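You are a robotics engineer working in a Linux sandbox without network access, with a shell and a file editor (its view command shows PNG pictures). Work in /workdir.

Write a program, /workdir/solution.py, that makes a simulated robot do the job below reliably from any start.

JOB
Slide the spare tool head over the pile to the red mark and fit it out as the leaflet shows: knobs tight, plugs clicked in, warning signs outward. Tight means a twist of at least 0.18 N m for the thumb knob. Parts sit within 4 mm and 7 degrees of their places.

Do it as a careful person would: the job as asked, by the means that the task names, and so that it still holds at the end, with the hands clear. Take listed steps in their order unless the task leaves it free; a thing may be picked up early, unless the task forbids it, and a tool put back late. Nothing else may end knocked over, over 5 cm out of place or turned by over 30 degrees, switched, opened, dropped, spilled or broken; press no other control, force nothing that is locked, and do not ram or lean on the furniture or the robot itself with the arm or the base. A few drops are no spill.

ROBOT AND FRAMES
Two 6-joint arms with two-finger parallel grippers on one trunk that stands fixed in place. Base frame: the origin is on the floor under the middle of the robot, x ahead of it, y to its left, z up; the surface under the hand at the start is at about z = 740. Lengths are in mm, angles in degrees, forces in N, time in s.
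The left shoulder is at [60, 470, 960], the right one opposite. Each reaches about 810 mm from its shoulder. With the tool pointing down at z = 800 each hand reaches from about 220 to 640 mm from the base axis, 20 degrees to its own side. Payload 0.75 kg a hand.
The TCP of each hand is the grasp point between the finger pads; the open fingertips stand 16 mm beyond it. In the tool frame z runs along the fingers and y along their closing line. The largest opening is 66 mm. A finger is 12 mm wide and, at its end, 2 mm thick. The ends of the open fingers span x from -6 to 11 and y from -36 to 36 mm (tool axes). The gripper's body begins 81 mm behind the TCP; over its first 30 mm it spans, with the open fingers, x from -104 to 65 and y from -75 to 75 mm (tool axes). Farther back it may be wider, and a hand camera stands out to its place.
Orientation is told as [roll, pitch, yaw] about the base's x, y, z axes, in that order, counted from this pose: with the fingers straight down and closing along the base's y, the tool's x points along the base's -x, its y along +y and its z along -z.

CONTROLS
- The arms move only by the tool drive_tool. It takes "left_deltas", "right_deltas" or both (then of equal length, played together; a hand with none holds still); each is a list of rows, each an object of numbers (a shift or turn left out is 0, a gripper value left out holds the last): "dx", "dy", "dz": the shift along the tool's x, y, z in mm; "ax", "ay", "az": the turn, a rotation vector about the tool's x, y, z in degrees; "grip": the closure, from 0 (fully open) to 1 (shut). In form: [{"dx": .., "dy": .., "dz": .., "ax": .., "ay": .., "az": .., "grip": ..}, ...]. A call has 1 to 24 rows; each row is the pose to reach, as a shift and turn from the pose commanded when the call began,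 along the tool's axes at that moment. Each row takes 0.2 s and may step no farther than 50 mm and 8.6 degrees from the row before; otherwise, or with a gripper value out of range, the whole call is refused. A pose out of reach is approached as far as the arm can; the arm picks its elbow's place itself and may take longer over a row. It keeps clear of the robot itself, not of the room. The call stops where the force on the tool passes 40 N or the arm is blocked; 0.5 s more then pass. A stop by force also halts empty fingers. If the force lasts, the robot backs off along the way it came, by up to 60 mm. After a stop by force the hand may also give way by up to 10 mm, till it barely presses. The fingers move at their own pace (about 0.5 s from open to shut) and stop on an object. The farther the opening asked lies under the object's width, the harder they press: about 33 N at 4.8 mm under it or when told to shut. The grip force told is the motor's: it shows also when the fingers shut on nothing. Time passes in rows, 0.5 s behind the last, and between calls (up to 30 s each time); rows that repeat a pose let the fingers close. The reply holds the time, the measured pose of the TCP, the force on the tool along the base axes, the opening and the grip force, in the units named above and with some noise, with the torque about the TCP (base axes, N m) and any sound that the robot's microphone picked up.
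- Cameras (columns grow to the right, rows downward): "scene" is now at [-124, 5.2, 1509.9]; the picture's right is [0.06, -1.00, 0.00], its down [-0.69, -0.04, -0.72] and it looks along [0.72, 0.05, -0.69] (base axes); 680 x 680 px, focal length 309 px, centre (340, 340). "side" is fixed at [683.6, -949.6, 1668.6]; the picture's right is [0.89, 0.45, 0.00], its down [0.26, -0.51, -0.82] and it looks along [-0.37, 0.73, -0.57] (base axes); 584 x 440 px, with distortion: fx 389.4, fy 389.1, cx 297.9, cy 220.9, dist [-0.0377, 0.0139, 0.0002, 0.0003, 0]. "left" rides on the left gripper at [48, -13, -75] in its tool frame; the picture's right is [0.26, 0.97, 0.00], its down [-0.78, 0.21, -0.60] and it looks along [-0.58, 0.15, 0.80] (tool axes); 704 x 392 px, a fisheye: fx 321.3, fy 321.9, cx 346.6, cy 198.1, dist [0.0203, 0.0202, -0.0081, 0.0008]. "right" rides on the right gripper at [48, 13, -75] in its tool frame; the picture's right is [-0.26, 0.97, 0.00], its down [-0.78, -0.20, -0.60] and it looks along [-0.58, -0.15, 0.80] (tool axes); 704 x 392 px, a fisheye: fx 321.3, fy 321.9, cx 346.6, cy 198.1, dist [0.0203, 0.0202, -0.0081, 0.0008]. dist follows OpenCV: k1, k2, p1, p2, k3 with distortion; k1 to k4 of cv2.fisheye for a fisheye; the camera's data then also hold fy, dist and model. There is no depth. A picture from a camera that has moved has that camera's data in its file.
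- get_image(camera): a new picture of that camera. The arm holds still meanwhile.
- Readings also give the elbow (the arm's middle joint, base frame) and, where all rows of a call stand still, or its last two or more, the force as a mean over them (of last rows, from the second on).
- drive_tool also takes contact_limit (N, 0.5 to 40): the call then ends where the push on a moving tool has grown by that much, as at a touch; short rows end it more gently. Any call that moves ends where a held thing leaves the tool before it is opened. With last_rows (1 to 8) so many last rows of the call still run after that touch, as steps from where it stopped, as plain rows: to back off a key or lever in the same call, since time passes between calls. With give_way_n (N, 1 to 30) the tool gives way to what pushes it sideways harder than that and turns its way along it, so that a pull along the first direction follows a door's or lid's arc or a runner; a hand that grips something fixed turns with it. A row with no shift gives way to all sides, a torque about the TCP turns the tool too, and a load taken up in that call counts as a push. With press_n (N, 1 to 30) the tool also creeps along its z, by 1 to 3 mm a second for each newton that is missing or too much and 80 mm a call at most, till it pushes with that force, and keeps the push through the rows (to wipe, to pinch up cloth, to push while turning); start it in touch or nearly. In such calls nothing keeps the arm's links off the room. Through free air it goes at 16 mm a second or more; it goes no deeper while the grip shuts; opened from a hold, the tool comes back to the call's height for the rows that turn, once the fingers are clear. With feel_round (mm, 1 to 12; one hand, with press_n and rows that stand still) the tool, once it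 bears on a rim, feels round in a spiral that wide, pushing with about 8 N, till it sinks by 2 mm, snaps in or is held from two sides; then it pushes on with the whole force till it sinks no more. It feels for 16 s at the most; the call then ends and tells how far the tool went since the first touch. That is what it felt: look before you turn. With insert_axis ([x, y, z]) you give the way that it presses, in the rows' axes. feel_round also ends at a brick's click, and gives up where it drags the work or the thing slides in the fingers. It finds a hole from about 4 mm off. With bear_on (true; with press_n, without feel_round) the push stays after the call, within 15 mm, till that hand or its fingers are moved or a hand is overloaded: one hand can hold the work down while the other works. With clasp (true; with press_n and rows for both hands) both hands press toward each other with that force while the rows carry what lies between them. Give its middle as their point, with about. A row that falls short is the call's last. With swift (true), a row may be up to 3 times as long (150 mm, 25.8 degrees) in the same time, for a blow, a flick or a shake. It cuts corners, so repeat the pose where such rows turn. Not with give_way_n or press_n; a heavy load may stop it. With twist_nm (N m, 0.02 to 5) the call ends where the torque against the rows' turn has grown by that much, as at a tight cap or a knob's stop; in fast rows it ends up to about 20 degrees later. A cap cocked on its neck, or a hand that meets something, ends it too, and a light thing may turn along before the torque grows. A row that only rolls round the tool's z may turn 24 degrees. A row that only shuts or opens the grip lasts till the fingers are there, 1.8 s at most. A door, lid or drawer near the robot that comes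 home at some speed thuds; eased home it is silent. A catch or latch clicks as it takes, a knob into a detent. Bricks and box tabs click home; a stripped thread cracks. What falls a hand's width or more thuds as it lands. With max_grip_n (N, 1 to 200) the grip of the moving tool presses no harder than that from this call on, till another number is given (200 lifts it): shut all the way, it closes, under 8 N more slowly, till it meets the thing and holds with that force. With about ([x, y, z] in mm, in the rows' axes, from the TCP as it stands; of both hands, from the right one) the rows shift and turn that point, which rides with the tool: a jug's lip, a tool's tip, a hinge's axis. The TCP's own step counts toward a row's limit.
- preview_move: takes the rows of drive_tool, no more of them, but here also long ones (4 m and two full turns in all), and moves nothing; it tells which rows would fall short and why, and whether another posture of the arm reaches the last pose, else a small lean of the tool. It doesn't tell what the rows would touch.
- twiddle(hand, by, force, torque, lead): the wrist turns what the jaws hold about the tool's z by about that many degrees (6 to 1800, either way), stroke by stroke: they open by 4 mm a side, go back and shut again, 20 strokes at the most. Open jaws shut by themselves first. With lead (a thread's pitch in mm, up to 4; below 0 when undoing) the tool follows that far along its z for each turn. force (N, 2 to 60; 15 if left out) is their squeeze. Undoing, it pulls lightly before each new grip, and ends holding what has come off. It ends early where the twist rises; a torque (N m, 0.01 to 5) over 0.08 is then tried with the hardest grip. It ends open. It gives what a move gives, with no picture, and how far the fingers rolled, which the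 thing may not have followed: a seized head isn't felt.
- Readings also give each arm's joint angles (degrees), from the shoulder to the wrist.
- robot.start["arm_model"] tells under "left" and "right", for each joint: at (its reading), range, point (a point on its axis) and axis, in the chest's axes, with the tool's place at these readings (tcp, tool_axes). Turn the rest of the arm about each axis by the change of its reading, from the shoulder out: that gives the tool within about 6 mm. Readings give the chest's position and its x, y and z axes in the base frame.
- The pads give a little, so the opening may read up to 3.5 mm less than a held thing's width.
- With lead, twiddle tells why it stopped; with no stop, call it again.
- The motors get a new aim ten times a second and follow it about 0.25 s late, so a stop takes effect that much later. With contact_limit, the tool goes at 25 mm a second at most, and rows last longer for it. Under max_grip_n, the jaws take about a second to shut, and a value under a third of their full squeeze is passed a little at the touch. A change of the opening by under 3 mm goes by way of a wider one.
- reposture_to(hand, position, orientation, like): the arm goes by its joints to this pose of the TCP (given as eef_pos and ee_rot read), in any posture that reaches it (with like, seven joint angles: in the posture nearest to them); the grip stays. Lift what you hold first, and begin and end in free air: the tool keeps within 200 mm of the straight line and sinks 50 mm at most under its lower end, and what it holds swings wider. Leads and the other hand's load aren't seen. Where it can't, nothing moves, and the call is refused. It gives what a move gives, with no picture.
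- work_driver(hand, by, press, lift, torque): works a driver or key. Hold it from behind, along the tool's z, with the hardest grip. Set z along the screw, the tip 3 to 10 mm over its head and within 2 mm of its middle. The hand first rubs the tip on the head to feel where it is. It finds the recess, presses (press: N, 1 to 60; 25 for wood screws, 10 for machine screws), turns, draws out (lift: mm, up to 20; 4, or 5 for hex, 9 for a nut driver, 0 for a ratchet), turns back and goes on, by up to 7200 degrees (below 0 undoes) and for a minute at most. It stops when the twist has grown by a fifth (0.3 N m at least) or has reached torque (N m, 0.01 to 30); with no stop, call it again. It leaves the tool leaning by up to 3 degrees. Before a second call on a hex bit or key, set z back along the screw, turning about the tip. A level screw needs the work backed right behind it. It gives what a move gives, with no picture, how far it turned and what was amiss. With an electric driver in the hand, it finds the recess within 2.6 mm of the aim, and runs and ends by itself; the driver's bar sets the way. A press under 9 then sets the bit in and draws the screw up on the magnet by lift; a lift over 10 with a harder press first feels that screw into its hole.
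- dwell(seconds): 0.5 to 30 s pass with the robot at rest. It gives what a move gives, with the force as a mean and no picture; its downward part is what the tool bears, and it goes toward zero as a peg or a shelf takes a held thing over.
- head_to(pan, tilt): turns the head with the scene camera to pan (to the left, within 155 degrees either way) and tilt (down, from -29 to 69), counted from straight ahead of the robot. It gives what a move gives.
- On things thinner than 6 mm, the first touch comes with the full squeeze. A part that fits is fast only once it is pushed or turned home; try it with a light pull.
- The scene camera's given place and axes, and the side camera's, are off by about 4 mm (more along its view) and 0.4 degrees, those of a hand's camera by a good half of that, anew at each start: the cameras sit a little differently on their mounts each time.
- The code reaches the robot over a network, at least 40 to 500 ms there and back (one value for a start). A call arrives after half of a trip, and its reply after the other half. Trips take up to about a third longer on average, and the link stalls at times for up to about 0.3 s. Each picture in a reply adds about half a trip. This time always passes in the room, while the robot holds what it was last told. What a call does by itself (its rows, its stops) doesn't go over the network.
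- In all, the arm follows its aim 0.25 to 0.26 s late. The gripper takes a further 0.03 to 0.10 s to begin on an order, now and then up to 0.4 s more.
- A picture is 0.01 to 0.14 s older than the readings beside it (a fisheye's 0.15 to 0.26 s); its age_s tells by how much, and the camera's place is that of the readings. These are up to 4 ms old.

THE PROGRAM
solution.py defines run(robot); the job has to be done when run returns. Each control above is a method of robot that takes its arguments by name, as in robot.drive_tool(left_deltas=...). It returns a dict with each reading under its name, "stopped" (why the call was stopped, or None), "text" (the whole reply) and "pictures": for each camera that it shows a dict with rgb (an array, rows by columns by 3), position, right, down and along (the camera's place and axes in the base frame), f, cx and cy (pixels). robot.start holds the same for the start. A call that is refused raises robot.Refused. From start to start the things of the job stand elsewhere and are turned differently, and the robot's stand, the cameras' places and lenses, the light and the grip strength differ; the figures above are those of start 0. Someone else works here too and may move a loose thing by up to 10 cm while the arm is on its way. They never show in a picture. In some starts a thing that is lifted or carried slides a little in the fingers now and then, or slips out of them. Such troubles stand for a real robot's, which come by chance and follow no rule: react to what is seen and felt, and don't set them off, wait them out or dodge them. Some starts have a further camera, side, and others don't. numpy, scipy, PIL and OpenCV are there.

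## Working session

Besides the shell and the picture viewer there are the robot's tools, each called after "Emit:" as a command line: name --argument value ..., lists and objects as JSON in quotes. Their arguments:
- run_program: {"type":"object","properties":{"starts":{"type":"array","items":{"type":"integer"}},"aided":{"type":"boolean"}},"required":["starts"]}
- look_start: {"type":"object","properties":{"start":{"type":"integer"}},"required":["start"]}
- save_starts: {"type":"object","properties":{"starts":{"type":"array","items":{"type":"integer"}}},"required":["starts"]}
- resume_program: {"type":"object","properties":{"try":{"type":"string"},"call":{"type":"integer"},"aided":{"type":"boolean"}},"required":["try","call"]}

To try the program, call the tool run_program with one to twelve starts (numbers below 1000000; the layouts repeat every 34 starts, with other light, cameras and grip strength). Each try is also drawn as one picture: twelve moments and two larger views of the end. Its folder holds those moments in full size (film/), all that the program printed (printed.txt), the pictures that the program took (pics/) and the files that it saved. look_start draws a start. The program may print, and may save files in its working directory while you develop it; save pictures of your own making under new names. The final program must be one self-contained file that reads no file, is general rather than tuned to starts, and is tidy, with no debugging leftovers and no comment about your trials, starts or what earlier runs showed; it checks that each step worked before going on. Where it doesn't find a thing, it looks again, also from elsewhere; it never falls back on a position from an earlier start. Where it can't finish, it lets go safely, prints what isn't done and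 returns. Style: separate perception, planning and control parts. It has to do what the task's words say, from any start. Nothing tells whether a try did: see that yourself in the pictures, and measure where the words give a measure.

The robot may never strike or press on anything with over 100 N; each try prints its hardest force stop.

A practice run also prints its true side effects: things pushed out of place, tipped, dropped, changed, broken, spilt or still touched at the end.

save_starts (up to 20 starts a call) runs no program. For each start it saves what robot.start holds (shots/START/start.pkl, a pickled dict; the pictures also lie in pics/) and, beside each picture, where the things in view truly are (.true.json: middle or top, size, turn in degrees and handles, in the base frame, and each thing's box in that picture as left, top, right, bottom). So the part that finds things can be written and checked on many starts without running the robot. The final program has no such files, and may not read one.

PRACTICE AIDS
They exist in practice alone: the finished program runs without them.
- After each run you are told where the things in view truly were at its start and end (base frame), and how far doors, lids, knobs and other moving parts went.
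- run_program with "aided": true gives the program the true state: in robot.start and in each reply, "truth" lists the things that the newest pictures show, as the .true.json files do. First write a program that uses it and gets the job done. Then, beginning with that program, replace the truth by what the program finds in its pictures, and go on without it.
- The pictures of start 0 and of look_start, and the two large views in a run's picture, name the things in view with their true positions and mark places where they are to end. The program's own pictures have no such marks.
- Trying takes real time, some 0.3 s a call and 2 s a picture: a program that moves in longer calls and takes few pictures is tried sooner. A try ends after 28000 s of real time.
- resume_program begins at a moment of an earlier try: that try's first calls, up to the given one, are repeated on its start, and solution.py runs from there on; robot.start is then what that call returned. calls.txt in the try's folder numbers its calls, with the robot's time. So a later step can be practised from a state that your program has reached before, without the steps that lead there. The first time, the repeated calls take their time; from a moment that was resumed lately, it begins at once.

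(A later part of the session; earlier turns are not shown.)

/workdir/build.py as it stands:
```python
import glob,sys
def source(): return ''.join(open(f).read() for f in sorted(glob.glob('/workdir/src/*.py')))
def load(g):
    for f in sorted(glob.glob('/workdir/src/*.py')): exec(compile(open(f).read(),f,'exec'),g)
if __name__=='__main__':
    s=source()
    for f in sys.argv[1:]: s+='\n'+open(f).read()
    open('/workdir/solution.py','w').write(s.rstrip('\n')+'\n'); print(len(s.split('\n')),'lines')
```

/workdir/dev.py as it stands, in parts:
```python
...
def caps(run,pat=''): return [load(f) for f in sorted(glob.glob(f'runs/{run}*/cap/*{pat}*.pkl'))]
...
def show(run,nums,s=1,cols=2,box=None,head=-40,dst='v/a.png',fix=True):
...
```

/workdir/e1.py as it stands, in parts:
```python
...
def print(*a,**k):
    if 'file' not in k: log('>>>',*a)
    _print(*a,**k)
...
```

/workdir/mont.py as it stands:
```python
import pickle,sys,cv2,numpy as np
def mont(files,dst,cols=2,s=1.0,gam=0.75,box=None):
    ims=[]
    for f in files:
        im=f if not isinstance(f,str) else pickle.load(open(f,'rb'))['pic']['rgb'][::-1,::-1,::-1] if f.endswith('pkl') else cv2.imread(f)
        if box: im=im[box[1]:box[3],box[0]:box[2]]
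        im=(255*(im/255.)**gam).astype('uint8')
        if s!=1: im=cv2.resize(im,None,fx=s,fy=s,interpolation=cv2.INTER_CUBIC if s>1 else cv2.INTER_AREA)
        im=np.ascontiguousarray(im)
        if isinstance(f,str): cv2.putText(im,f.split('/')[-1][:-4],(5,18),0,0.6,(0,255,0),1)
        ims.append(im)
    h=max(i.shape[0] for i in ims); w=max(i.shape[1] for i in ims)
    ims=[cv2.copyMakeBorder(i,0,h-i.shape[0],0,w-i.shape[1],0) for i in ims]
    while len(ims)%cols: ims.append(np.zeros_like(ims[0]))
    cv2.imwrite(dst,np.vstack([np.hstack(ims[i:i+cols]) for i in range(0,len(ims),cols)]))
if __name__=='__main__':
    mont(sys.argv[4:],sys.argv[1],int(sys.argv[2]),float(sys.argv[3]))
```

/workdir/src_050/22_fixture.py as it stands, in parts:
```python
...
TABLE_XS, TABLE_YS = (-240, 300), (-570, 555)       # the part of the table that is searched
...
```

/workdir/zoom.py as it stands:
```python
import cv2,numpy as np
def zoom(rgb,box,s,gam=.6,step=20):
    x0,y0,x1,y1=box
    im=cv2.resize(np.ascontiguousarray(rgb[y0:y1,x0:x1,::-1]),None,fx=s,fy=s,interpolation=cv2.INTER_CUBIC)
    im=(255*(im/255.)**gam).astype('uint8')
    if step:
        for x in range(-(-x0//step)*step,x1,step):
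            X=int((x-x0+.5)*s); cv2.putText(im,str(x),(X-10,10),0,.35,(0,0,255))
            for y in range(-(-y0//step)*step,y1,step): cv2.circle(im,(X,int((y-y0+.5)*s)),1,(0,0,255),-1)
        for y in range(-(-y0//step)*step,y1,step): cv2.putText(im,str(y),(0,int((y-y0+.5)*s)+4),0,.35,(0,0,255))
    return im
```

```bash
cd /workdir && cat src/50_planning.py
```

```text
# =============================================================================
# Planning: where the hand can hold a part, and how it gets there
# =============================================================================

WAY_OUT = 45.0              # how far the open hand backs away from a part
LIFT = 35.0                 # how far a part is first raised
CRUISE = 245.0              # the tool's height on long ways


def clearance(points, things, enough, floor=0.0):
    """Least distance from the points to the table and the things, up to enough."""
    least = min(enough, points[:, 2].min() - floor)
    low, high = points.min(0), points.max(0)
    for body, where in things:
        reach, middle = max(least, 0.0), where[:3, :3] @ body.middle + where[:3, 3]
        if norm(middle - middle.clip(low, high)) > body.radius + reach:
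            continue
        local = (points - where[:3, 3]) @ where[:3, :3]
        near = (np.abs(local - body.middle) < body.half + reach).all(1)
        if near.any():
            least = min(least, body.distance(local[near]).min())
    return least


class Stance:
    """The hand at a part: its pose, its opening when shut and when open, and the way it comes and goes."""

    def __init__(self, tool=None, width=0.0, spare=0.0, way_out=None, cost=np.inf):
        self.tool, self.width, self.opening = tool, width, min(width + spare, OPENING)
        self.way_out, self.cost = way_out, cost

    @property
    def outside(self):
        return shifted(self.tool, self.way_out)


class Planner:
    """Plans for one arm."""

    def __init__(self, side, calibration, bench):
        self.side, self.calibration, self.bench = side, calibration, bench
        self.linkage = calibration.linkage

    def strain(self, tools, most=1.0):
        return self.linkage.strain(self.calibration.flange(tools), most)

    def room(self, tool, opening, things, load=None):
        """Clearance of the fingers with their load, which may graze the table, and of the palm and the forearm."""
        fingers = finger_skins(opening) if load is None else np.vstack([finger_skins(opening), load])
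        frames = self.linkage.frames(self.linkage.joints(self.calibration.flange(tool)))
        forearm = apply(self.calibration.stand, np.linspace(frames[3][:3, 3], frames[5][:3, 3], 12))
        things = things + [self.bench.leaflet, (TRUNK, self.bench.base)]
        return (clearance(apply(tool, fingers), things, 12.0, floor=-1.0),
                min(clearance(apply(tool, PALM_SKINS[self.side]), things, 20.0),
                    clearance(forearm, things[:-1], 50.0) - 30))

    def _crowding(self, tools, opening, things):
        """The cost of coming near things at any of these poses."""
        cost = 0.0
        for tool in tools:
            fingers, palm = self.room(tool, opening, things)
            if fingers < 0.5 or palm < 2:
                return np.inf
            cost = max(cost, max(0, 6 - fingers) / 2 + max(0, 14 - palm) / 4 + max(0, 6 - palm) / 2)
        return cost

    def _brushes(self, tool, opening, way_out, things):
        """Whether the open fingers meet one of the things as they leave."""
        skin = apply(tool, finger_skins(opening))
        return clearance(np.vstack([skin + share * way_out for share in (0, 0.2, 0.4, 0.7)]), things, 2.0, -np.inf) < 1

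    def stance(self, tool, width, lift, things, strain, own):
        """The best opening and way out for a hold at this pose, where the part takes up some width.

        own: the part itself, as a list of things, where it may be in the fingers' way.
        """
        best = Stance()
        held = self._crowding([tool, shifted(tool, lift)], width, things)
        for spare, price in ((16, 0.0), (10, 0.4), (6, 1.2)):
            if held + price + strain >= best.cost:
                break
            for k, way in enumerate((unit(UP - tool[:3, 2]), UP, -tool[:3, 2])):
                tools = np.array([shifted(tool, way * WAY_OUT * share) for share in (0, 0.5, 1)])
                cost = strain + price + 0.05 * k + 0.3 * self.strain(tools[-1])
                if cost + held < best.cost and not (own and self._brushes(tool, width + spare, way * WAY_OUT, own)):
                    cost += max(held, self._crowding(tools, width + spare, things))
                    if cost < best.cost:
                        best = Stance(tool, width, spare, way * WAY_OUT, cost)
        return best

    def _raised(self, tool, height):
        joints = self.linkage.raised(self.calibration.flange(tool), UP * max(0.0, height - tool[2, 3]), 8.0)
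        return self.calibration.unflange(self.linkage.tool(joints))

    def gaze(self, target, aside, lean, distance):
        """A pose, well over the work, in which the camera sees a point beside the fingertips."""
        axes = leaning(heading(target - self.calibration.shoulder) + aside, lean)
        eye, along = self.calibration.seen_mount[:3, 3], self.calibration.seen_mount[:3, 2]
        sight = unit(0.6 * along - 0.4 * unit(eye))
        return self._raised(pose(target - axes @ (eye + sight * distance), axes), 200)

    def can_hover(self, tool):
        return self.strain(tool) < np.inf and min(self.room(tool, OPENING, self.bench.things())) >= 12

    def vantage(self, target, obstacles):
        """A pose, well clear of some obstacles, in which the camera faces a point of the head; or None."""
        ahead = heading(target - self.calibration.shoulder)
        skin = np.vstack([finger_skins(OPENING), PALM_SKINS[self.side]])
        for distance, aside, lean in itertools.product((230, 270, 310), (12, 25, 40), (30, 20)):
            tool = self.gaze(target, -ahead - outward(self.side) * aside, lean, distance)
            if self.can_hover(tool) and clearance(apply(tool, skin), obstacles, 50.0) >= 50:
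                return tool
        return None

    def route(self, start, goal, opening, things, load=None):
        """Poses to pass through, joint by joint, on a clear way to the goal. A load is carried low."""
        def room(tool):
            sag = min(12.0, 0.15 * min(norm(tool[:3, 3] - end[:3, 3]) for end in (start, goal)))
            return min(self.room(shifted(tool, -sag * UP), opening, things, load))

        def least_room(way):
            joints = self.calibration.joints(np.array([start, *way, goal]))
            legs = [np.linspace(a, b, 2 + int(np.abs(b - a).max() / 1.5)) for a, b in zip(joints, joints[1:])]
            return min(room(self.calibration.tool(q)) for q in np.vstack(legs))

        def between(a, b, share):
            first, last = self.calibration.joints(np.array([a, b]))
            return self.calibration.tool(first + share * (last - first))

        ways, low = [], max(start[2, 3], goal[2, 3])
        if norm(goal[:3, 3] - start[:3, 3]) < 150:
            ways += [[]] + [[self._raised(end, CRUISE)] for end in (goal, start) if load is None]
        for height in [low, low + 25, low + 50, low + 80] * (load is not None) + [CRUISE, CRUISE + 60]:
            up, over = self._raised(start, height), self._raised(goal, height)
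            ways += [[between(up, over, share), over] for share in ((0,) if load is None else (0.6, 0.3, 0))]
        for way_out in (-start[:3, 2], unit(UP - start[:3, 2])):
            back = shifted(start, WAY_OUT * way_out)
            if self.strain(back) < np.inf:
                ways.append([back, self._raised(back, CRUISE), self._raised(goal, CRUISE)])
        enough, rooms = min(room(start), room(goal)) - 1.0, []
        for way in ways:
            rooms.append(least_room(way))
            if rooms[-1] >= enough:
                break
        if max(rooms) < min(enough, 0.0) - 1.0:
            raise Trouble(f"the {self.side} hand has no clear way")
        return ways[int(np.argmax(rooms))] + [goal]


def askew_grasps(kind):
    """Each grasp also with the pads askew to the part, which gives way as they shut; and by how much."""
    skews = list(itertools.product((0, -10, 10, -20, 20), (0,) if kind.round else (0, -12, 12)))
    hinges = unit(np.cross(kind.grasps[:, :3, 1], UP) + 1e-3 * kind.grasps[:, :3, 2 if kind.round else 0])
    tools = [[nudged(tool, np.r_[0, 0, 0, tilt * hinge + twist * UP], site) for tilt, twist in skews]
             for tool, site, hinge in zip(kind.grasps, kind.sites, hinges)]
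    return np.array(tools), np.hypot(*np.transpose(skews))


class Station:
    """A part at one pose, and one arm's best stance there for each of its grasps."""

    def __init__(self, planner, part, where, lift, things, askew=False):
        kind = self.kind = part.kind
        self.planner, self.lift, self.things = planner, lift * UP, things
        lying = bool(where[2, 2] < 0.9)
        self.own = [(kind.body, where)] * (lying or kind is SEPARATOR)
        self.costs = kind.costs + 2 * part.mishaps[planner.side] + 25 * kind.frail * lying
        grasps, skews = askew_grasps(kind) if askew else (kind.grasps[:, None], np.zeros(1))
        self.tools = (where @ kind.symmetries @ grasps[:, :, None]).reshape(len(grasps), -1, 4, 4)
        self.skews = np.repeat(skews, len(kind.symmetries))
        flat = self.tools.reshape(-1, 4, 4)
        strains = (planner.strain(flat) + planner.strain(pose(self.lift) @ flat)) / 2
        self.strains = np.where(flat[:, 2, 2] < 0.1, strains, np.inf).reshape(len(grasps), -1) + self.skews / 7
        self.floor = self.strains.min(1)        # per grasp, what a stance costs at the least
        self._stances = {}

    def stance(self, grasp):
        if grasp not in self._stances:
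            best = Stance()
            for i in np.argsort(self.strains[grasp]):
                if self.strains[grasp, i] >= best.cost:
                    break
                width = self.kind.widths[grasp] + 0.22 * self.skews[i]
                stance = self.planner.stance(self.tools[grasp, i], width, self.lift, self.things,
                                             self.strains[grasp, i], self.own)
                best = min(best, stance, key=lambda s: s.cost)
            self._stances[grasp], self.floor[grasp] = best, best.cost
        return self._stances[grasp]


class Transfer:
    """The cheapest way for one of the arms to bring a part from one pose to another.

    takes and puts hold a station for each arm. The cost is inf where there is no way.
    """

    def __init__(self, takes, puts):
        self.cost = np.inf
        self.offer = None           # the transfer by which the other arm holds the part out, if it does
        options = [(take.costs[g] + take.floor[g] + put.floor[g], g, take, put)
                   for take, put in zip(takes, puts) for g in range(len(take.floor))]
        for floor, g, take, put in sorted(options, key=lambda option: option[0]):
            if floor >= self.cost:
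                break
            cost = take.costs[g] + put.stance(g).cost
            if cost + take.floor[g] < self.cost and cost + take.stance(g).cost < self.cost:
                self.side, self.grasp = take.planner.side, g
                self.take, self.put = take.stance(g), put.stance(g)
                self.place = self.put.tool @ inverse(take.kind.grasps[g])
                self.cost = cost + self.take.cost

    @staticmethod
    def floor(takes, puts):
        return min((take.costs + take.floor + put.floor).min() for take, put in zip(takes, puts))


class Hold:
    """A station that has but one grasp and stance."""

    def __init__(self, planner, part, grasp, stance):
        self.planner, self.kind, self.costs = planner, part.kind, 2 * part.mishaps[planner.side]
        self.floor = np.where(np.arange(len(self.costs)) == grasp, stance.cost, np.inf)
        self.stance = lambda _: stance


class Meeting:
    """Plans transfers in which the part may pass from hand to hand, in the air between the arms."""

    PRICE, BACK = 8.0, 100.0        # the cost of passing it; how far the hands come and go along their fingers

    def __init__(self, planners, part):
        kind, bench = part.kind, planners[0].bench
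        self.planners, self.part, self.kind, self.things = planners, part, kind, bench.things(part)
        middle = apply(bench.base, (410, 0, TABLE_TOP + 230))
        turns = Rotation.random(1500, random_state=0).as_matrix()
        self.places = np.array([pose(middle - rotation @ kind.middle, rotation) for rotation in turns])
        self.strains = [np.array([self._strains(planner, grasp) for grasp in kind.grasps]) for planner in planners]
        left, right = self.strains
        self.costs = self.PRICE + np.array([(strains + right).min(1) for strains in left])    # by left and right grasp
        for z, gap in ((5, 24), (-50, 80), (-110, 170)):
            points = kind.grasps[:, :3, 3] + z * kind.grasps[:, :3, 2]
            self.costs[np.linalg.norm(points[:, None] - points, axis=2) < gap] = np.inf
        self._stances = {}

    def _strains(self, planner, grasp):
        """By place, the strain of an arm that comes to the grasp from its own side and not from below."""
        tools, strains = self.places @ grasp, np.full(len(self.places), np.inf)
        apt = (tools[:, 2, 2] < 0.1) & (tools[:, 1, 2] * outward(planner.side) < -0.2)
        strains[apt] = planner.strain(tools[apt]) + planner.strain(tools[apt] @ pose(-self.BACK * UP)) / 2
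        return strains

    def stances(self, grasps):
        """The left and the right hand's stances where they meet with these grasps."""
        if grasps not in self._stances:
            place = self.places[(self.strains[0][grasps[0]] + self.strains[1][grasps[1]]).argmin()]
            left, right = both = [Stance(tool, self.kind.widths[grasp], 18, -self.BACK * tool[:3, 2], 0.0)
                                  for grasp in grasps for tool in [place @ self.kind.grasps[grasp]]]
            skin = apply(left.tool, np.vstack([finger_skins(left.opening), PALM_SKINS["left"]]))
            room = min(clearance(skin, hand_at("right", right.tool, right.opening), 25.0),
                       *[2 * min(planner.room(tool, stance.opening, self.things)) + 1
                         for planner, stance in zip(self.planners, both) for tool in (stance.tool, stance.outside)])
            self.costs[grasps] += (25 - room) / 5 if room > 9 else np.inf
            self._stances[grasps] = both
        return self._stances[grasps]

    def _cheapest(self, takes, arm, costs, passes):
        """The cost and the (arm, grasp) of the holds that end with an arm; costs: what follows, by its grasp."""
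        costs = costs + takes[arm].costs
        if not passes:
            costs = costs + takes[arm].floor
            return costs.min(), [(arm, costs.argmin())]
        pairs = (self.costs if arm else self.costs.T) + costs
        cost, holds = self._cheapest(takes, 1 - arm, pairs.min(1), passes - 1)
        return cost, holds + [(arm, pairs[holds[-1][1]].argmin())]

    def transfer(self, takes, puts):
        """The last of the transfers from one station to the other. Costs are refined till the cheapest holds stay."""
        holds, last = [], None
        while holds != last:
            last, (cost, holds) = holds, min(self._cheapest(takes, arm, puts[arm].floor, passes)
                                             for arm in (0, 1) for passes in range(3))
            if cost == np.inf:
                return Transfer([], [])
            stances = [takes[holds[0][0]].stance(holds[0][1])]
            for giver, taker in zip(holds, holds[1:]):
                both = self.stances(tuple(grasp for _, grasp in sorted((giver, taker))))
                stances += [both[giver[0]], both[taker[0]]]
            stances.append(puts[holds[-1][0]].stance(holds[-1][1]))
        transfer = None
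        for (arm, grasp), take, put in zip(holds, stances[::2], stances[1::2]):
            offer, transfer = transfer, Transfer(*[[Hold(self.planners[arm], self.part, grasp, stance)]
                                                   for stance in (take, put)])
            transfer.offer, transfer.cost = offer, cost
        return transfer


def transfers_of(planners, part):
    """The function that plans a part's transfers from station to station."""
    passes = part.kind.topples or part.kind is SEPARATOR and not part.upright
    return Meeting(planners, part).transfer if passes else Transfer


def stations(planners, part, where, lift, askew=False):
    things = planners[0].bench.things(part)
    return [Station(planner, part, where, lift, things, askew) for planner in planners]


def free_spots(bench, part, lying=False):
    """Clear places on the table, before the robot, where the part can be stood, or laid."""
    kind, things = part.kind, bench.things(part)
    if lying:
        options = kind.rests[1:], (-145, -175), range(-320, 321, 80), range(0, 360, 45)
    else:
        yaws = (0,) if kind.round else (0, -40, 40, -90, 90)
        options = kind.rests[:1], (-125, -150, -175), range(-320, 321, 40), yaws
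    for rest, x, y, yaw in itertools.product(*options):
        spot = pose(rotation=rot_z(yaw)) @ rest
        centre = apply(spot, kind.middle * lying)
        spot = shifted(spot, (x - centre[0], apply(bench.base, (400, y, 0))[1] - centre[1], 0))
        if clearance(apply(spot, kind.skin), things, 30.0, floor=-np.inf) >= 30 - 10 * lying:
            yield spot


class Delivery:
    """Plans the transfers that bring a part to a seat, if need be by way of the table."""

    def __init__(self, planners, part):
        self.planners, self.part, self.bench = planners, part, planners[0].bench
        self.start = stations(planners, part, part.pose, LIFT, askew=True)
        self.transfer, self._spots = transfers_of(planners, part), {}

    def spots(self, lying):
        if lying not in self._spots:
            self._spots[lying] = [stations(self.planners, self.part, spot, LIFT)
                                  for spot in free_spots(self.bench, self.part, lying)]
        return self._spots[lying]

    def plan(self, seat):
        """The transfers and their cost, which is inf where there is no way."""
        kind = self.part.kind
        end = stations(self.planners, self.part, shifted(self.bench.seat(kind, seat), kind.short * UP),
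                       kind.high - kind.short)
        transfers, cost = self.upright(end)
        return (transfers, cost) if cost < np.inf else self._laid_down_first(end)

    def upright(self, end, start=None):
        """Straight to the end, or with a stop on the table where the part is stood."""
        start = start or self.start
        best, relay = [self.transfer(start, end)], self.part.kind.relay
        cost = best[0].cost
        if cost > relay + 3:
            def floor(spot):
                return relay + Transfer.floor(start, spot) + Transfer.floor(spot, end)

            for spot in sorted(self.spots(False), key=floor)[:60]:
                if floor(spot) < cost - 0.5:
                    hops = [Transfer(start, spot), Transfer(spot, end)]
                    if relay + hops[0].cost + hops[1].cost < cost:
                        best, cost = hops, relay + hops[0].cost + hops[1].cost
        return best, cost

    def aside(self):
        """The transfer to a free spot on the table; its cost is inf where there is none."""
        spots = sorted(self.spots(not self.part.upright), key=lambda spot: Transfer.floor(self.start, spot))
        return min([Transfer(self.start, spot) for spot in spots[:20] or [[]]], key=lambda transfer: transfer.cost)

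    def _laid_down_first(self, end):
        """For a part that lies badly: it is first laid where it is easier to take."""
        def floor(spot):
            return Transfer.floor(self.start, spot) + min(Transfer.floor(spot, end), 25)

        if any(station.stance(grasp).cost < np.inf for station in self.start for grasp in range(len(station.floor))):
            hops = ((Transfer(self.start, spot), spot) for spot in sorted(self.spots(True), key=floor))
            for hop, spot in itertools.islice(((hop, spot) for hop, spot in hops if hop.cost < np.inf), 12):
                rest, cost = self.upright(end, spot)
                if cost < np.inf:
                    return [hop] + rest, hop.cost + 10 + cost
        return [], np.inf


def plan_rest(planners, side, part, grasp):
    """The transfer that stands, or else lays, a held part on the table; or None.

    A part that topples is stood only as a last resort. After some mishaps no part is passed on any more.
    """
    held = [Hold(planner, part, grasp, Stance(cost=0.0 if planner.side == side else np.inf)) for planner in planners]
    held[SIDES.index(side)].costs[grasp] = 0
    transfer = transfers_of(planners, part) if part.mishaps[side][grasp] < 4 else Transfer
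    for lying, most in ((False, 6), (True, np.inf), (False, np.inf))[part.kind.topples:]:
        best = Transfer([], [])
        spots = free_spots(planners[0].bench, part, lying)
        for spot in sorted(spots, key=lambda spot: norm(spot[:3, 3] - part.middle)):
            if best.cost > 2.5:
                best = min(best, transfer(held, stations(planners, part, spot, LIFT)), key=lambda option: option.cost)
        if best.cost < most:
            return best
    return None


def plan_step(planners, kind):
    """Share the loose parts of a kind among its free seats: (part, seat, transfers) of the first."""
    bench = planners[0].bench
    parts, seats = bench.loose(kind), bench.free_seats(kind)
    deliveries = [Delivery(planners, part) for part in parts]
    plans = {(delivery.part, seat): delivery.plan(seat) for delivery in deliveries for seat in seats}

    def cost(pairing):
        return min(plans[pairing][1], 1000.0)

    shares = [list(zip(some, order)) for some in itertools.permutations(parts)
              for order in itertools.permutations(seats)]
    first = min(min(shares, key=lambda share: sum(map(cost, share))), key=cost, default=None)
    return (*first, plans[first][0]) if first and cost(first) < 1000 else None


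def plan_slide(planners, distance):
    """The arm, and its stance, that can move the head's handle by a distance along y."""
    bench = planners[0].bench
    handle, things = Part(GRIP, bench.head), [thing for thing in bench.things() if thing[0] is not HEAD]
    ends = [[Station(planner, handle, shifted(bench.head, HANDLE + (0, y, 3)), 5, things) for planner in planners]
            for y in (0, distance)]
    return Transfer(*ends)


def plan_pressing(planners, plug):
    """The arm, and its stance, that can press home a plug that stands in its hole."""
    places = plug.pose, shifted(plug.pose, -plug.kind.bite * UP)
    ends = [stations(planners, plug, where, 0) for where in places]
    for station in ends[0]:
        station.costs = np.where(plug.kind.grasps[:, 2, 2] < -0.45, station.costs, np.inf)
    return Transfer(*ends)


def plan_squaring(planners, separator):
    """The arm, and its stance, that can push a fitted separator's web against the plate."""
    before = stations(planners, Part(WEB, separator.pose), separator.pose, 5)
    return Transfer(before, before)


class Stroke:
    """The longest clockwise sweep that an arm can make about a knob, with its hand at some lean."""

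    STEP, OPENING = 8.0, 42.0

    def __init__(self, planner, knob, lean):
        self.side, self.lean = planner.side, lean
        things, grip = planner.bench.things(knob), apply(knob.pose, KNOB_GRIP)
        ahead = heading(grip - planner.calibration.shoulder)

        def tool(azimuth):
            axes = leaning(ahead + azimuth, lean)
            return pose(grip - axes[:, 2] * PINCH[2], axes)

        def free(azimuth):
            fingers, palm = planner.room(tool(azimuth), self.OPENING, things)
            stretch = planner.linkage.stretch(planner.calibration.flange(tool(azimuth)))
            return planner.strain(tool(azimuth)) < np.inf and stretch < 596 and fingers > 3 and palm > 8

        left, right = (list(itertools.takewhile(free, np.arange(0, end, np.sign(end) * self.STEP)))
                       for end in (155, -155))
        self.tools = np.array([tool(azimuth) for azimuth in left[:0:-1] + right])
        self.sweep = self.STEP * (len(self.tools) - 1)
        self.cost = 360 / self.sweep + lean / 12 if self.sweep > 0 else np.inf


def plan_stroke(planners, knob):
    return min((Stroke(planner, knob, lean) for planner in planners for lean in (0, 12, 18, 24, 32, 40, 48)),
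               key=lambda stroke: stroke.cost)


def holding(kind, place, hold, tool):
    """The tool's pose, next to the given one, that puts a held part at a place."""
    if not kind.round:
        return min((place @ symmetry @ inverse(hold) for symmetry in kind.symmetries),
                   key=lambda option: norm(twist_between(tool, option)[3:]))
    axes = aligning((tool @ hold)[:3, 2], place[:3, 2]) @ tool[:3, :3]
    return pose(place[:3, 3] - axes @ hold[:3, 3], axes)


def centred(hold, kind, grasp):
    """The part's pose in the tool's frame once the shutting fingers have centred it."""
    across = min((symmetry @ kind.grasps[grasp] for symmetry in kind.symmetries),
                 key=lambda tool: norm(turn_vector(hold @ tool)))
    pinch = apply(hold @ across, PINCH)
    twist = np.r_[0, -pinch[1], 0, turn_vector(aligning((hold @ across)[:3, 1], vec(0, 1, 0)))]
    return nudged(hold, twist, pinch)


class Lookouts:
    """The poses from which one arm can overlook the table, and how well each shows each point."""

    def __init__(self, planner, view, points):
        self.planner, self.tools, self.eyes, shown = planner, [], [], []
        bench, mount, view = planner.bench, planner.calibration.seen_mount, copy.copy(view)
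        depth = depth_image(view, view.fingers())
        over_table = [(apply(bench.base, (x, y, TABLE_TOP + z)), range(-90, 91, 30), (-25, -5, 15, 35), (0,))
                      for x, y, z in itertools.product(range(270, 790, 85), range(-560, 561, 112), (250, 330))]
        over_lane = [(vec(x, y, z), (-25, 0, 25), (20, 40, 60), (-120, -80, -40, 40, 80, 120))
                      for x, y, z in itertools.product((100, 135), range(-360, 321, 85), (190, 250))]
        for eye, *turns in over_table + over_lane:
            ahead = heading(eye - planner.calibration.shoulder)
            axes = [leaning(ahead + aside, lean) @ rot_z(roll) for aside, lean, roll in itertools.product(*turns)]
            tools = np.array([pose(eye - rotation @ mount[:3, 3], rotation) for rotation in axes])
            tools = tools[planner.strain(tools) < 2.5]
            if len(tools):
                near = ((520 - np.linalg.norm(points - eye, axis=1)) / 200).clip(0, 1)
                near *= ~hidden(eye, points, bench.fixture(), 2.0)
            for tool in tools:
                view.pose = tool @ mount
                pixels = view.project(points)
                shown.append(near * view.shows(pixels, 25) * (sample(depth, pixels)[:, 0] > 1000))
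                self.tools.append(tool)
                self.eyes.append(eye)
        self.shown, self.worth = np.array(shown, np.float32), np.ones(len(shown))

    def best(self, wishes):
        """The number and the merit of the pose that shows most of what is wished for."""
        merits = self.shown @ wishes * self.worth
        for number in np.argsort(-merits):
            if self.planner.can_hover(self.tools[number]):
                return number, merits[number]
            self.worth[number] = 0
        return 0, 0.0

    def forget(self):
        self.worth[:] = 1

    def used(self, number):
        """Later views had better be from elsewhere."""
        self.worth *= np.clip(np.linalg.norm(self.eyes - self.eyes[number], axis=1) / 200, 0.3, 1)
```

View /workdir/runs/051_start20/film.png

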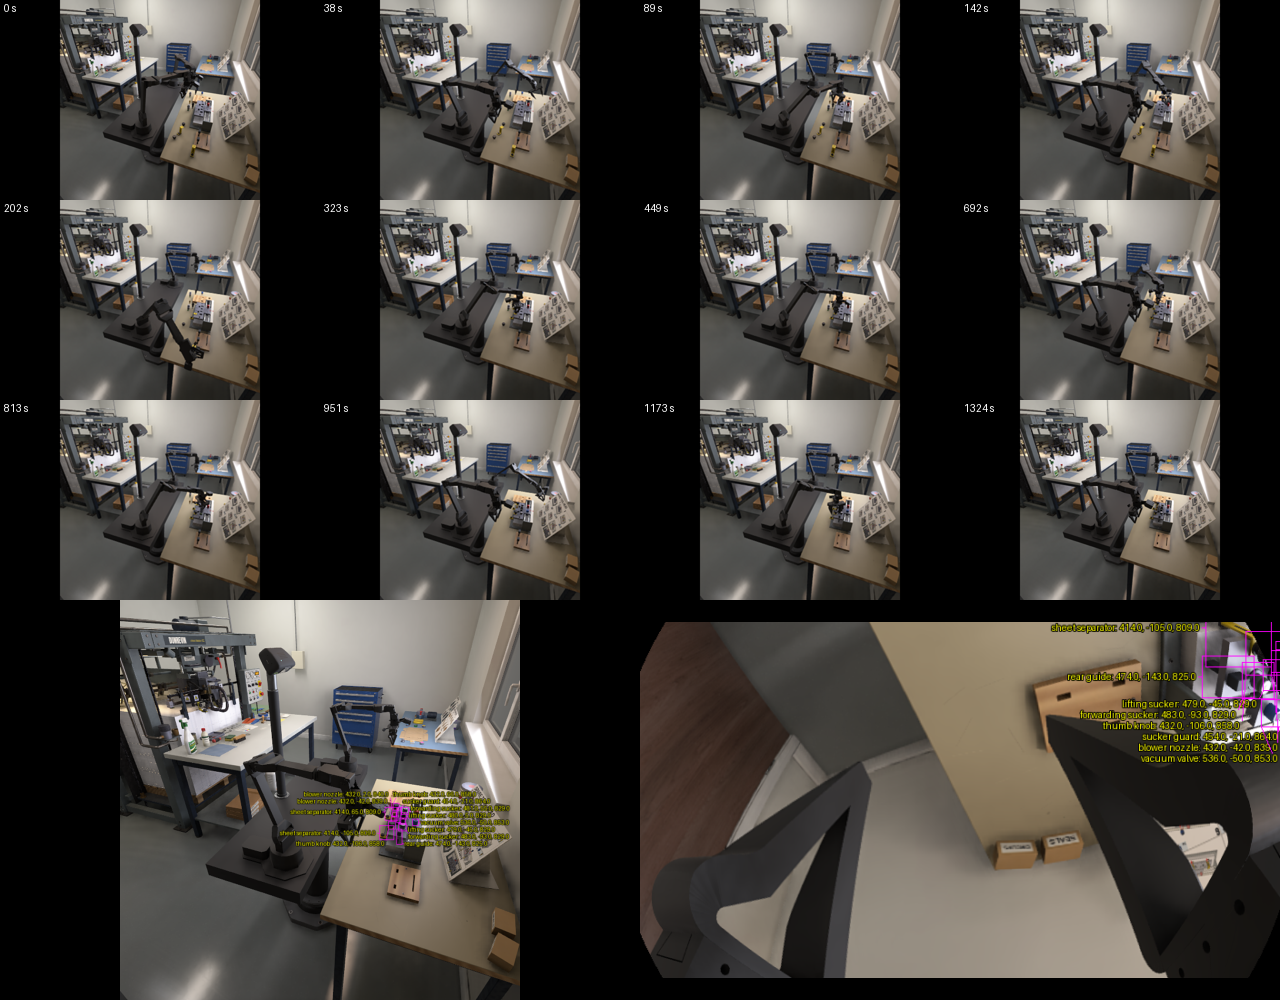

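```bash
cd /workdir && tail -n 62 runs/051_start20/calls.txt | head -22 | cut -c1-330; cat dev.py | head -50; ls runs/051_start20/film
```

```text
705 1110.8 s drive_tool
706 1112.4 s drive_tool
707 1117.4 s drive_tool
708 1118.6 s drive_tool
709 1123.2 s drive_tool
710 1123.3 s get_image
711 1125.1 s drive_tool
712 1125.2 s get_image
713 1126.2 s drive_tool
714 1127.0 s drive_tool
715 1127.8 s drive_tool
716 1130.5 s drive_tool
717 1131.5 s drive_tool
718 1133.9 s drive_tool
719 1134.9 s drive_tool
720 1136.1 s drive_tool
721 1137.7 s drive_tool
722 1138.9 s drive_tool
723 1139.7 s reposture_to
724 1141.3 s drive_tool
725 1141.4 s get_image
726 1144.2 s drive_tool
import build,pickle,os,sys,time,glob,json
build.load(globals())
from zoom import zoom
from mont import mont
np.set_printoptions(suppress=True,precision=2,linewidth=170)
R0=np.diag([-1.,1,-1])
def cap(f):
    d=pickle.load(open(f,'rb')); v=View(d['pic']); v.state=d['state']; v.side=d['side']; v.truth=d.get('truth'); v.width=v.state[v.side+'_width']
    v.rtool=pose(v.state[v.side+'_eef_pos'],Rotation.from_euler('xyz',v.state[v.side+'_ee_rot'],degrees=True).as_matrix()@R0)
    v.mount=inverse(v.rtool)@v.read_pose; v.name=os.path.basename(f)[:-4]
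    return v
def overlay(v,sets,box=(0,0,704,392),s=2,gam=.7,flip=True,step=0):
    box=[int(b) for b in box]; box=[max(box[0],0),max(box[1],0),min(box[2],704),min(box[3],392)]
    im=zoom(v.rgb,box,s,gam,step)
    for P,c in zip(sets,[(0,255,0),(255,0,255),(0,0,255),(255,255,0),(0,255,255)]*9):
        for u in (v.project(P) if P.shape[-1]==3 else P): cv2.circle(im,tuple(((u-box[:2]+.5)*s*16-8).astype(int)),int(12 if s<3 else 16 if s<5 else 28),c,-1,cv2.LINE_AA,4)
    return np.ascontiguousarray(im[::-1,::-1]) if flip else im
def around(v,P,m=15):
    u=v.project(P); return (*(u.min(0)-m),*(u.max(0)+m))
def sheet(ims,dst='v/a.png',cols=2): mont(ims,dst,cols,1,1)
def load(f):
    d=pickle.load(open(f,'rb')); P=d['pose']
    v=View(dict(rgb=d['rgb'],f=d['focal'][0],fy=d['focal'][1],cx=d['centre'][0],cy=d['centre'][1],dist=d['warp'],right=P[:3,0],down=P[:3,1],along=P[:3,2],position=P[:3,3]),d['width']); v.mount=d['mount']; v.d=d; v.name=os.path.basename(f)[:-4]; return v
def caps(run,pat=''): return [load(f) for f in sorted(glob.glob(f'runs/{run}*/cap/*{pat}*.pkl'))]
BYNAME={k.name:k for k in KINDS}
def show(run,nums,s=1,cols=2,box=None,head=-40,dst='v/a.png',fix=True):
    ims=[]
    for v in caps(run):
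        if int(v.name[:3]) not in nums: continue
        sets=[np.zeros((0,3))]*2
        th=[(BYNAME[v.d['kind']].body,v.d['where'])] if 'kind' in v.d else []
        if fix: sets=[visible_edges(v,[(HEAD,pose((0,head,0)))],v.fingers()+th)[0],visible_edges(v,[(FRAME,np.eye(4)),(RACKS,np.eye(4))],v.fingers()+th+[(HEAD,pose((0,head,0)))])[0]]
        if th: sets.append(visible_edges(v,th,v.fingers())[0])
        im=overlay(v,sets,box or (0,0,704,392),s=s); cv2.putText(im,v.name,(5,18),0,.6,(0,255,255),2); ims.append(im)
    sheet(ims,dst,cols)
00_0s.png
01_38s.png
02_89s.png
03_142s.png
04_202s.png
05_323s.png
06_449s.png
07_692s.png
08_813s.png
09_951s.png
10_1173s.png
11_1324s.png
```

```bash
cd /workdir && python - <<'E'
from dev import *
for v in caps('051_start20'):
    if 139<=int(v.name[:3])<=142: print(v.name, v.d['where'][:3,3])
show('051_start20',[140,141,142,143])
print(TABLE_XS,TABLE_YS)
E
cat src/22_fixture.py | head -80
```

```text
139_held [   1.39 -311.81   30.68]
140_held [-175.41  -25.02   10.47]
141_pre [-176.23  -25.25    0.  ]
142_pre [-176.29  -25.61    0.  ]
(-240, 300) (-570, 555)


# The fixture, about the table point under the head. The frame and the racks are
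# given about the head's first place, with x ahead and y to the left.
TRAVEL = 40.0                   # of the head, toward -y, from its first place to the mark
PLATE_TOP, CARRIAGE_TOP, STUD_TOP = 100.0, 111.9, 115.0
HANDLE = vec(46, 30, 138)


def make_head():
    head = Body(4.0)
    head.box((-70, 15.9), (-140, 140), (86, PLATE_TOP))
    head.box((16, 78.8), (-54.9, 54.9), (86, CARRIAGE_TOP), edges=False)
    head.rectangle((16, 78.8), (-54.9, 54.9), CARRIAGE_TOP).circle(46, -30, CARRIAGE_TOP, 4.3)
    head.lines([(70.3, 4, 114.6), (84.8, 0, 114.6), (70.3, -4, 114.6)], True)
    head.lathe([(7, CARRIAGE_TOP, "steel"), (7, 122.2, "steel"), (10.1, 122.2, "red"), (11.9, 126.3, "red"),
                (11.9, 147.6, "red"), (8.9, 152.2, "red")], *HANDLE[:2])
    for side in (1, -1):
        for x, y, radius in ((-8, 74, 13.4), (-10, 24, 10.4), (-58, 22, 4.3)):
            head.circle(x, side * y, PLATE_TOP, radius)
        head.rectangle((-20.9, -11.1), (side * 112.1, side * 133.9), PLATE_TOP)
        head.lathe([(2.4, PLATE_TOP, "steel"), (2.4, STUD_TOP, "steel")], -58.1, side * 86)
        clip = [(-36 + x, side * y) for x, y in ((-7.4, 38.2), (-2.8, 38.2), (-2.8, 46.3), (2.8, 46.3),
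                                                 (2.8, 38.2), (7.4, 38.2), (7.4, 50.9), (-7.4, 50.9))]
        for a, b in ((0, 2), (3, 5), (7, 3), (2, 6)):
            head.box(*zip(clip[a], clip[b]), (PLATE_TOP, 113.9), edges=False)
        for z in (PLATE_TOP, 113.9):
            head.lines([(*corner, z) for corner in clip], True)
        for corner in clip:
            head.lines([(*corner, PLATE_TOP), (*corner, 113.9)])
    return head


def make_frame():
    frame, middle = Body(9.0), -TRAVEL / 2

    def across(half):
        return middle - half, middle + half

    frame.box((-89.5, 95.5), across(204), (0, 9.8))
    frame.box((-64.9, 50.6), across(170), (9.8, 45.6))
    frame.box((78.3, 100.3), across(198.1), (108, 112.6))
    for side in (1, -1):
        frame.box((18.8, 99.3), (middle + side * 182.7, middle + side * 197.3), (9.8, 107.2))
    for x in (31, 62):
        frame.box((x - 5, x + 5), across(182), (91, 101), edges=False)
    frame.step = 4.0
    return frame.lines([(99.5, 9 - TRAVEL, 112.8), (83.3, -TRAVEL, 112.8), (99.5, -9 - TRAVEL, 112.8)])


def make_racks():
    racks = Body(9.0)
    racks.box((-20, 100), (-440.2, -270.2), (0, 15.5))
    racks.box((-130.2, 89.4), (230.2, 400.4), (0, 27.7))
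    return racks


HEAD, FRAME, RACKS = make_head(), make_frame(), make_racks()

# The leaflet leans back on a prop. Till it has been seen, the hands keep out of all its room.
LEAFLET = Body(9.0).hull(vec(*[(x, y, z) for y in (-210, 210) for x, z in ((0, 0), (132, 265), (136, 0))]))
LEAFLET.lines([(0, -210, 0), (0, 210, 0), (132, 210, 265), (132, -210, 265)], True)
LEAFLET_ROOM = Body(10.0).hull(vec(*[(x, y, z) for y in (-370, 190)
                                     for x, z in ((110, 0), (240, 270), (430, 270), (430, 0))]))

LANE_XS, LANE_END, RACKS_END = (95, 185), 225, 462      # the lane behind the frame; ends count from its middle
TABLE_XS, TABLE_YS = (-240, 300), (-570, 555)       # the part of the table that is searched

# In the base frame: the robot's trunk, and the table's height.
TRUNK = Body(10.0).box((-200, 125), (-650, 650), (840, 925), edges=False)
TRUNK.box((-200, 200), (-160, 160), (0, 880), edges=False)
TABLE_TOP = 740.0
```

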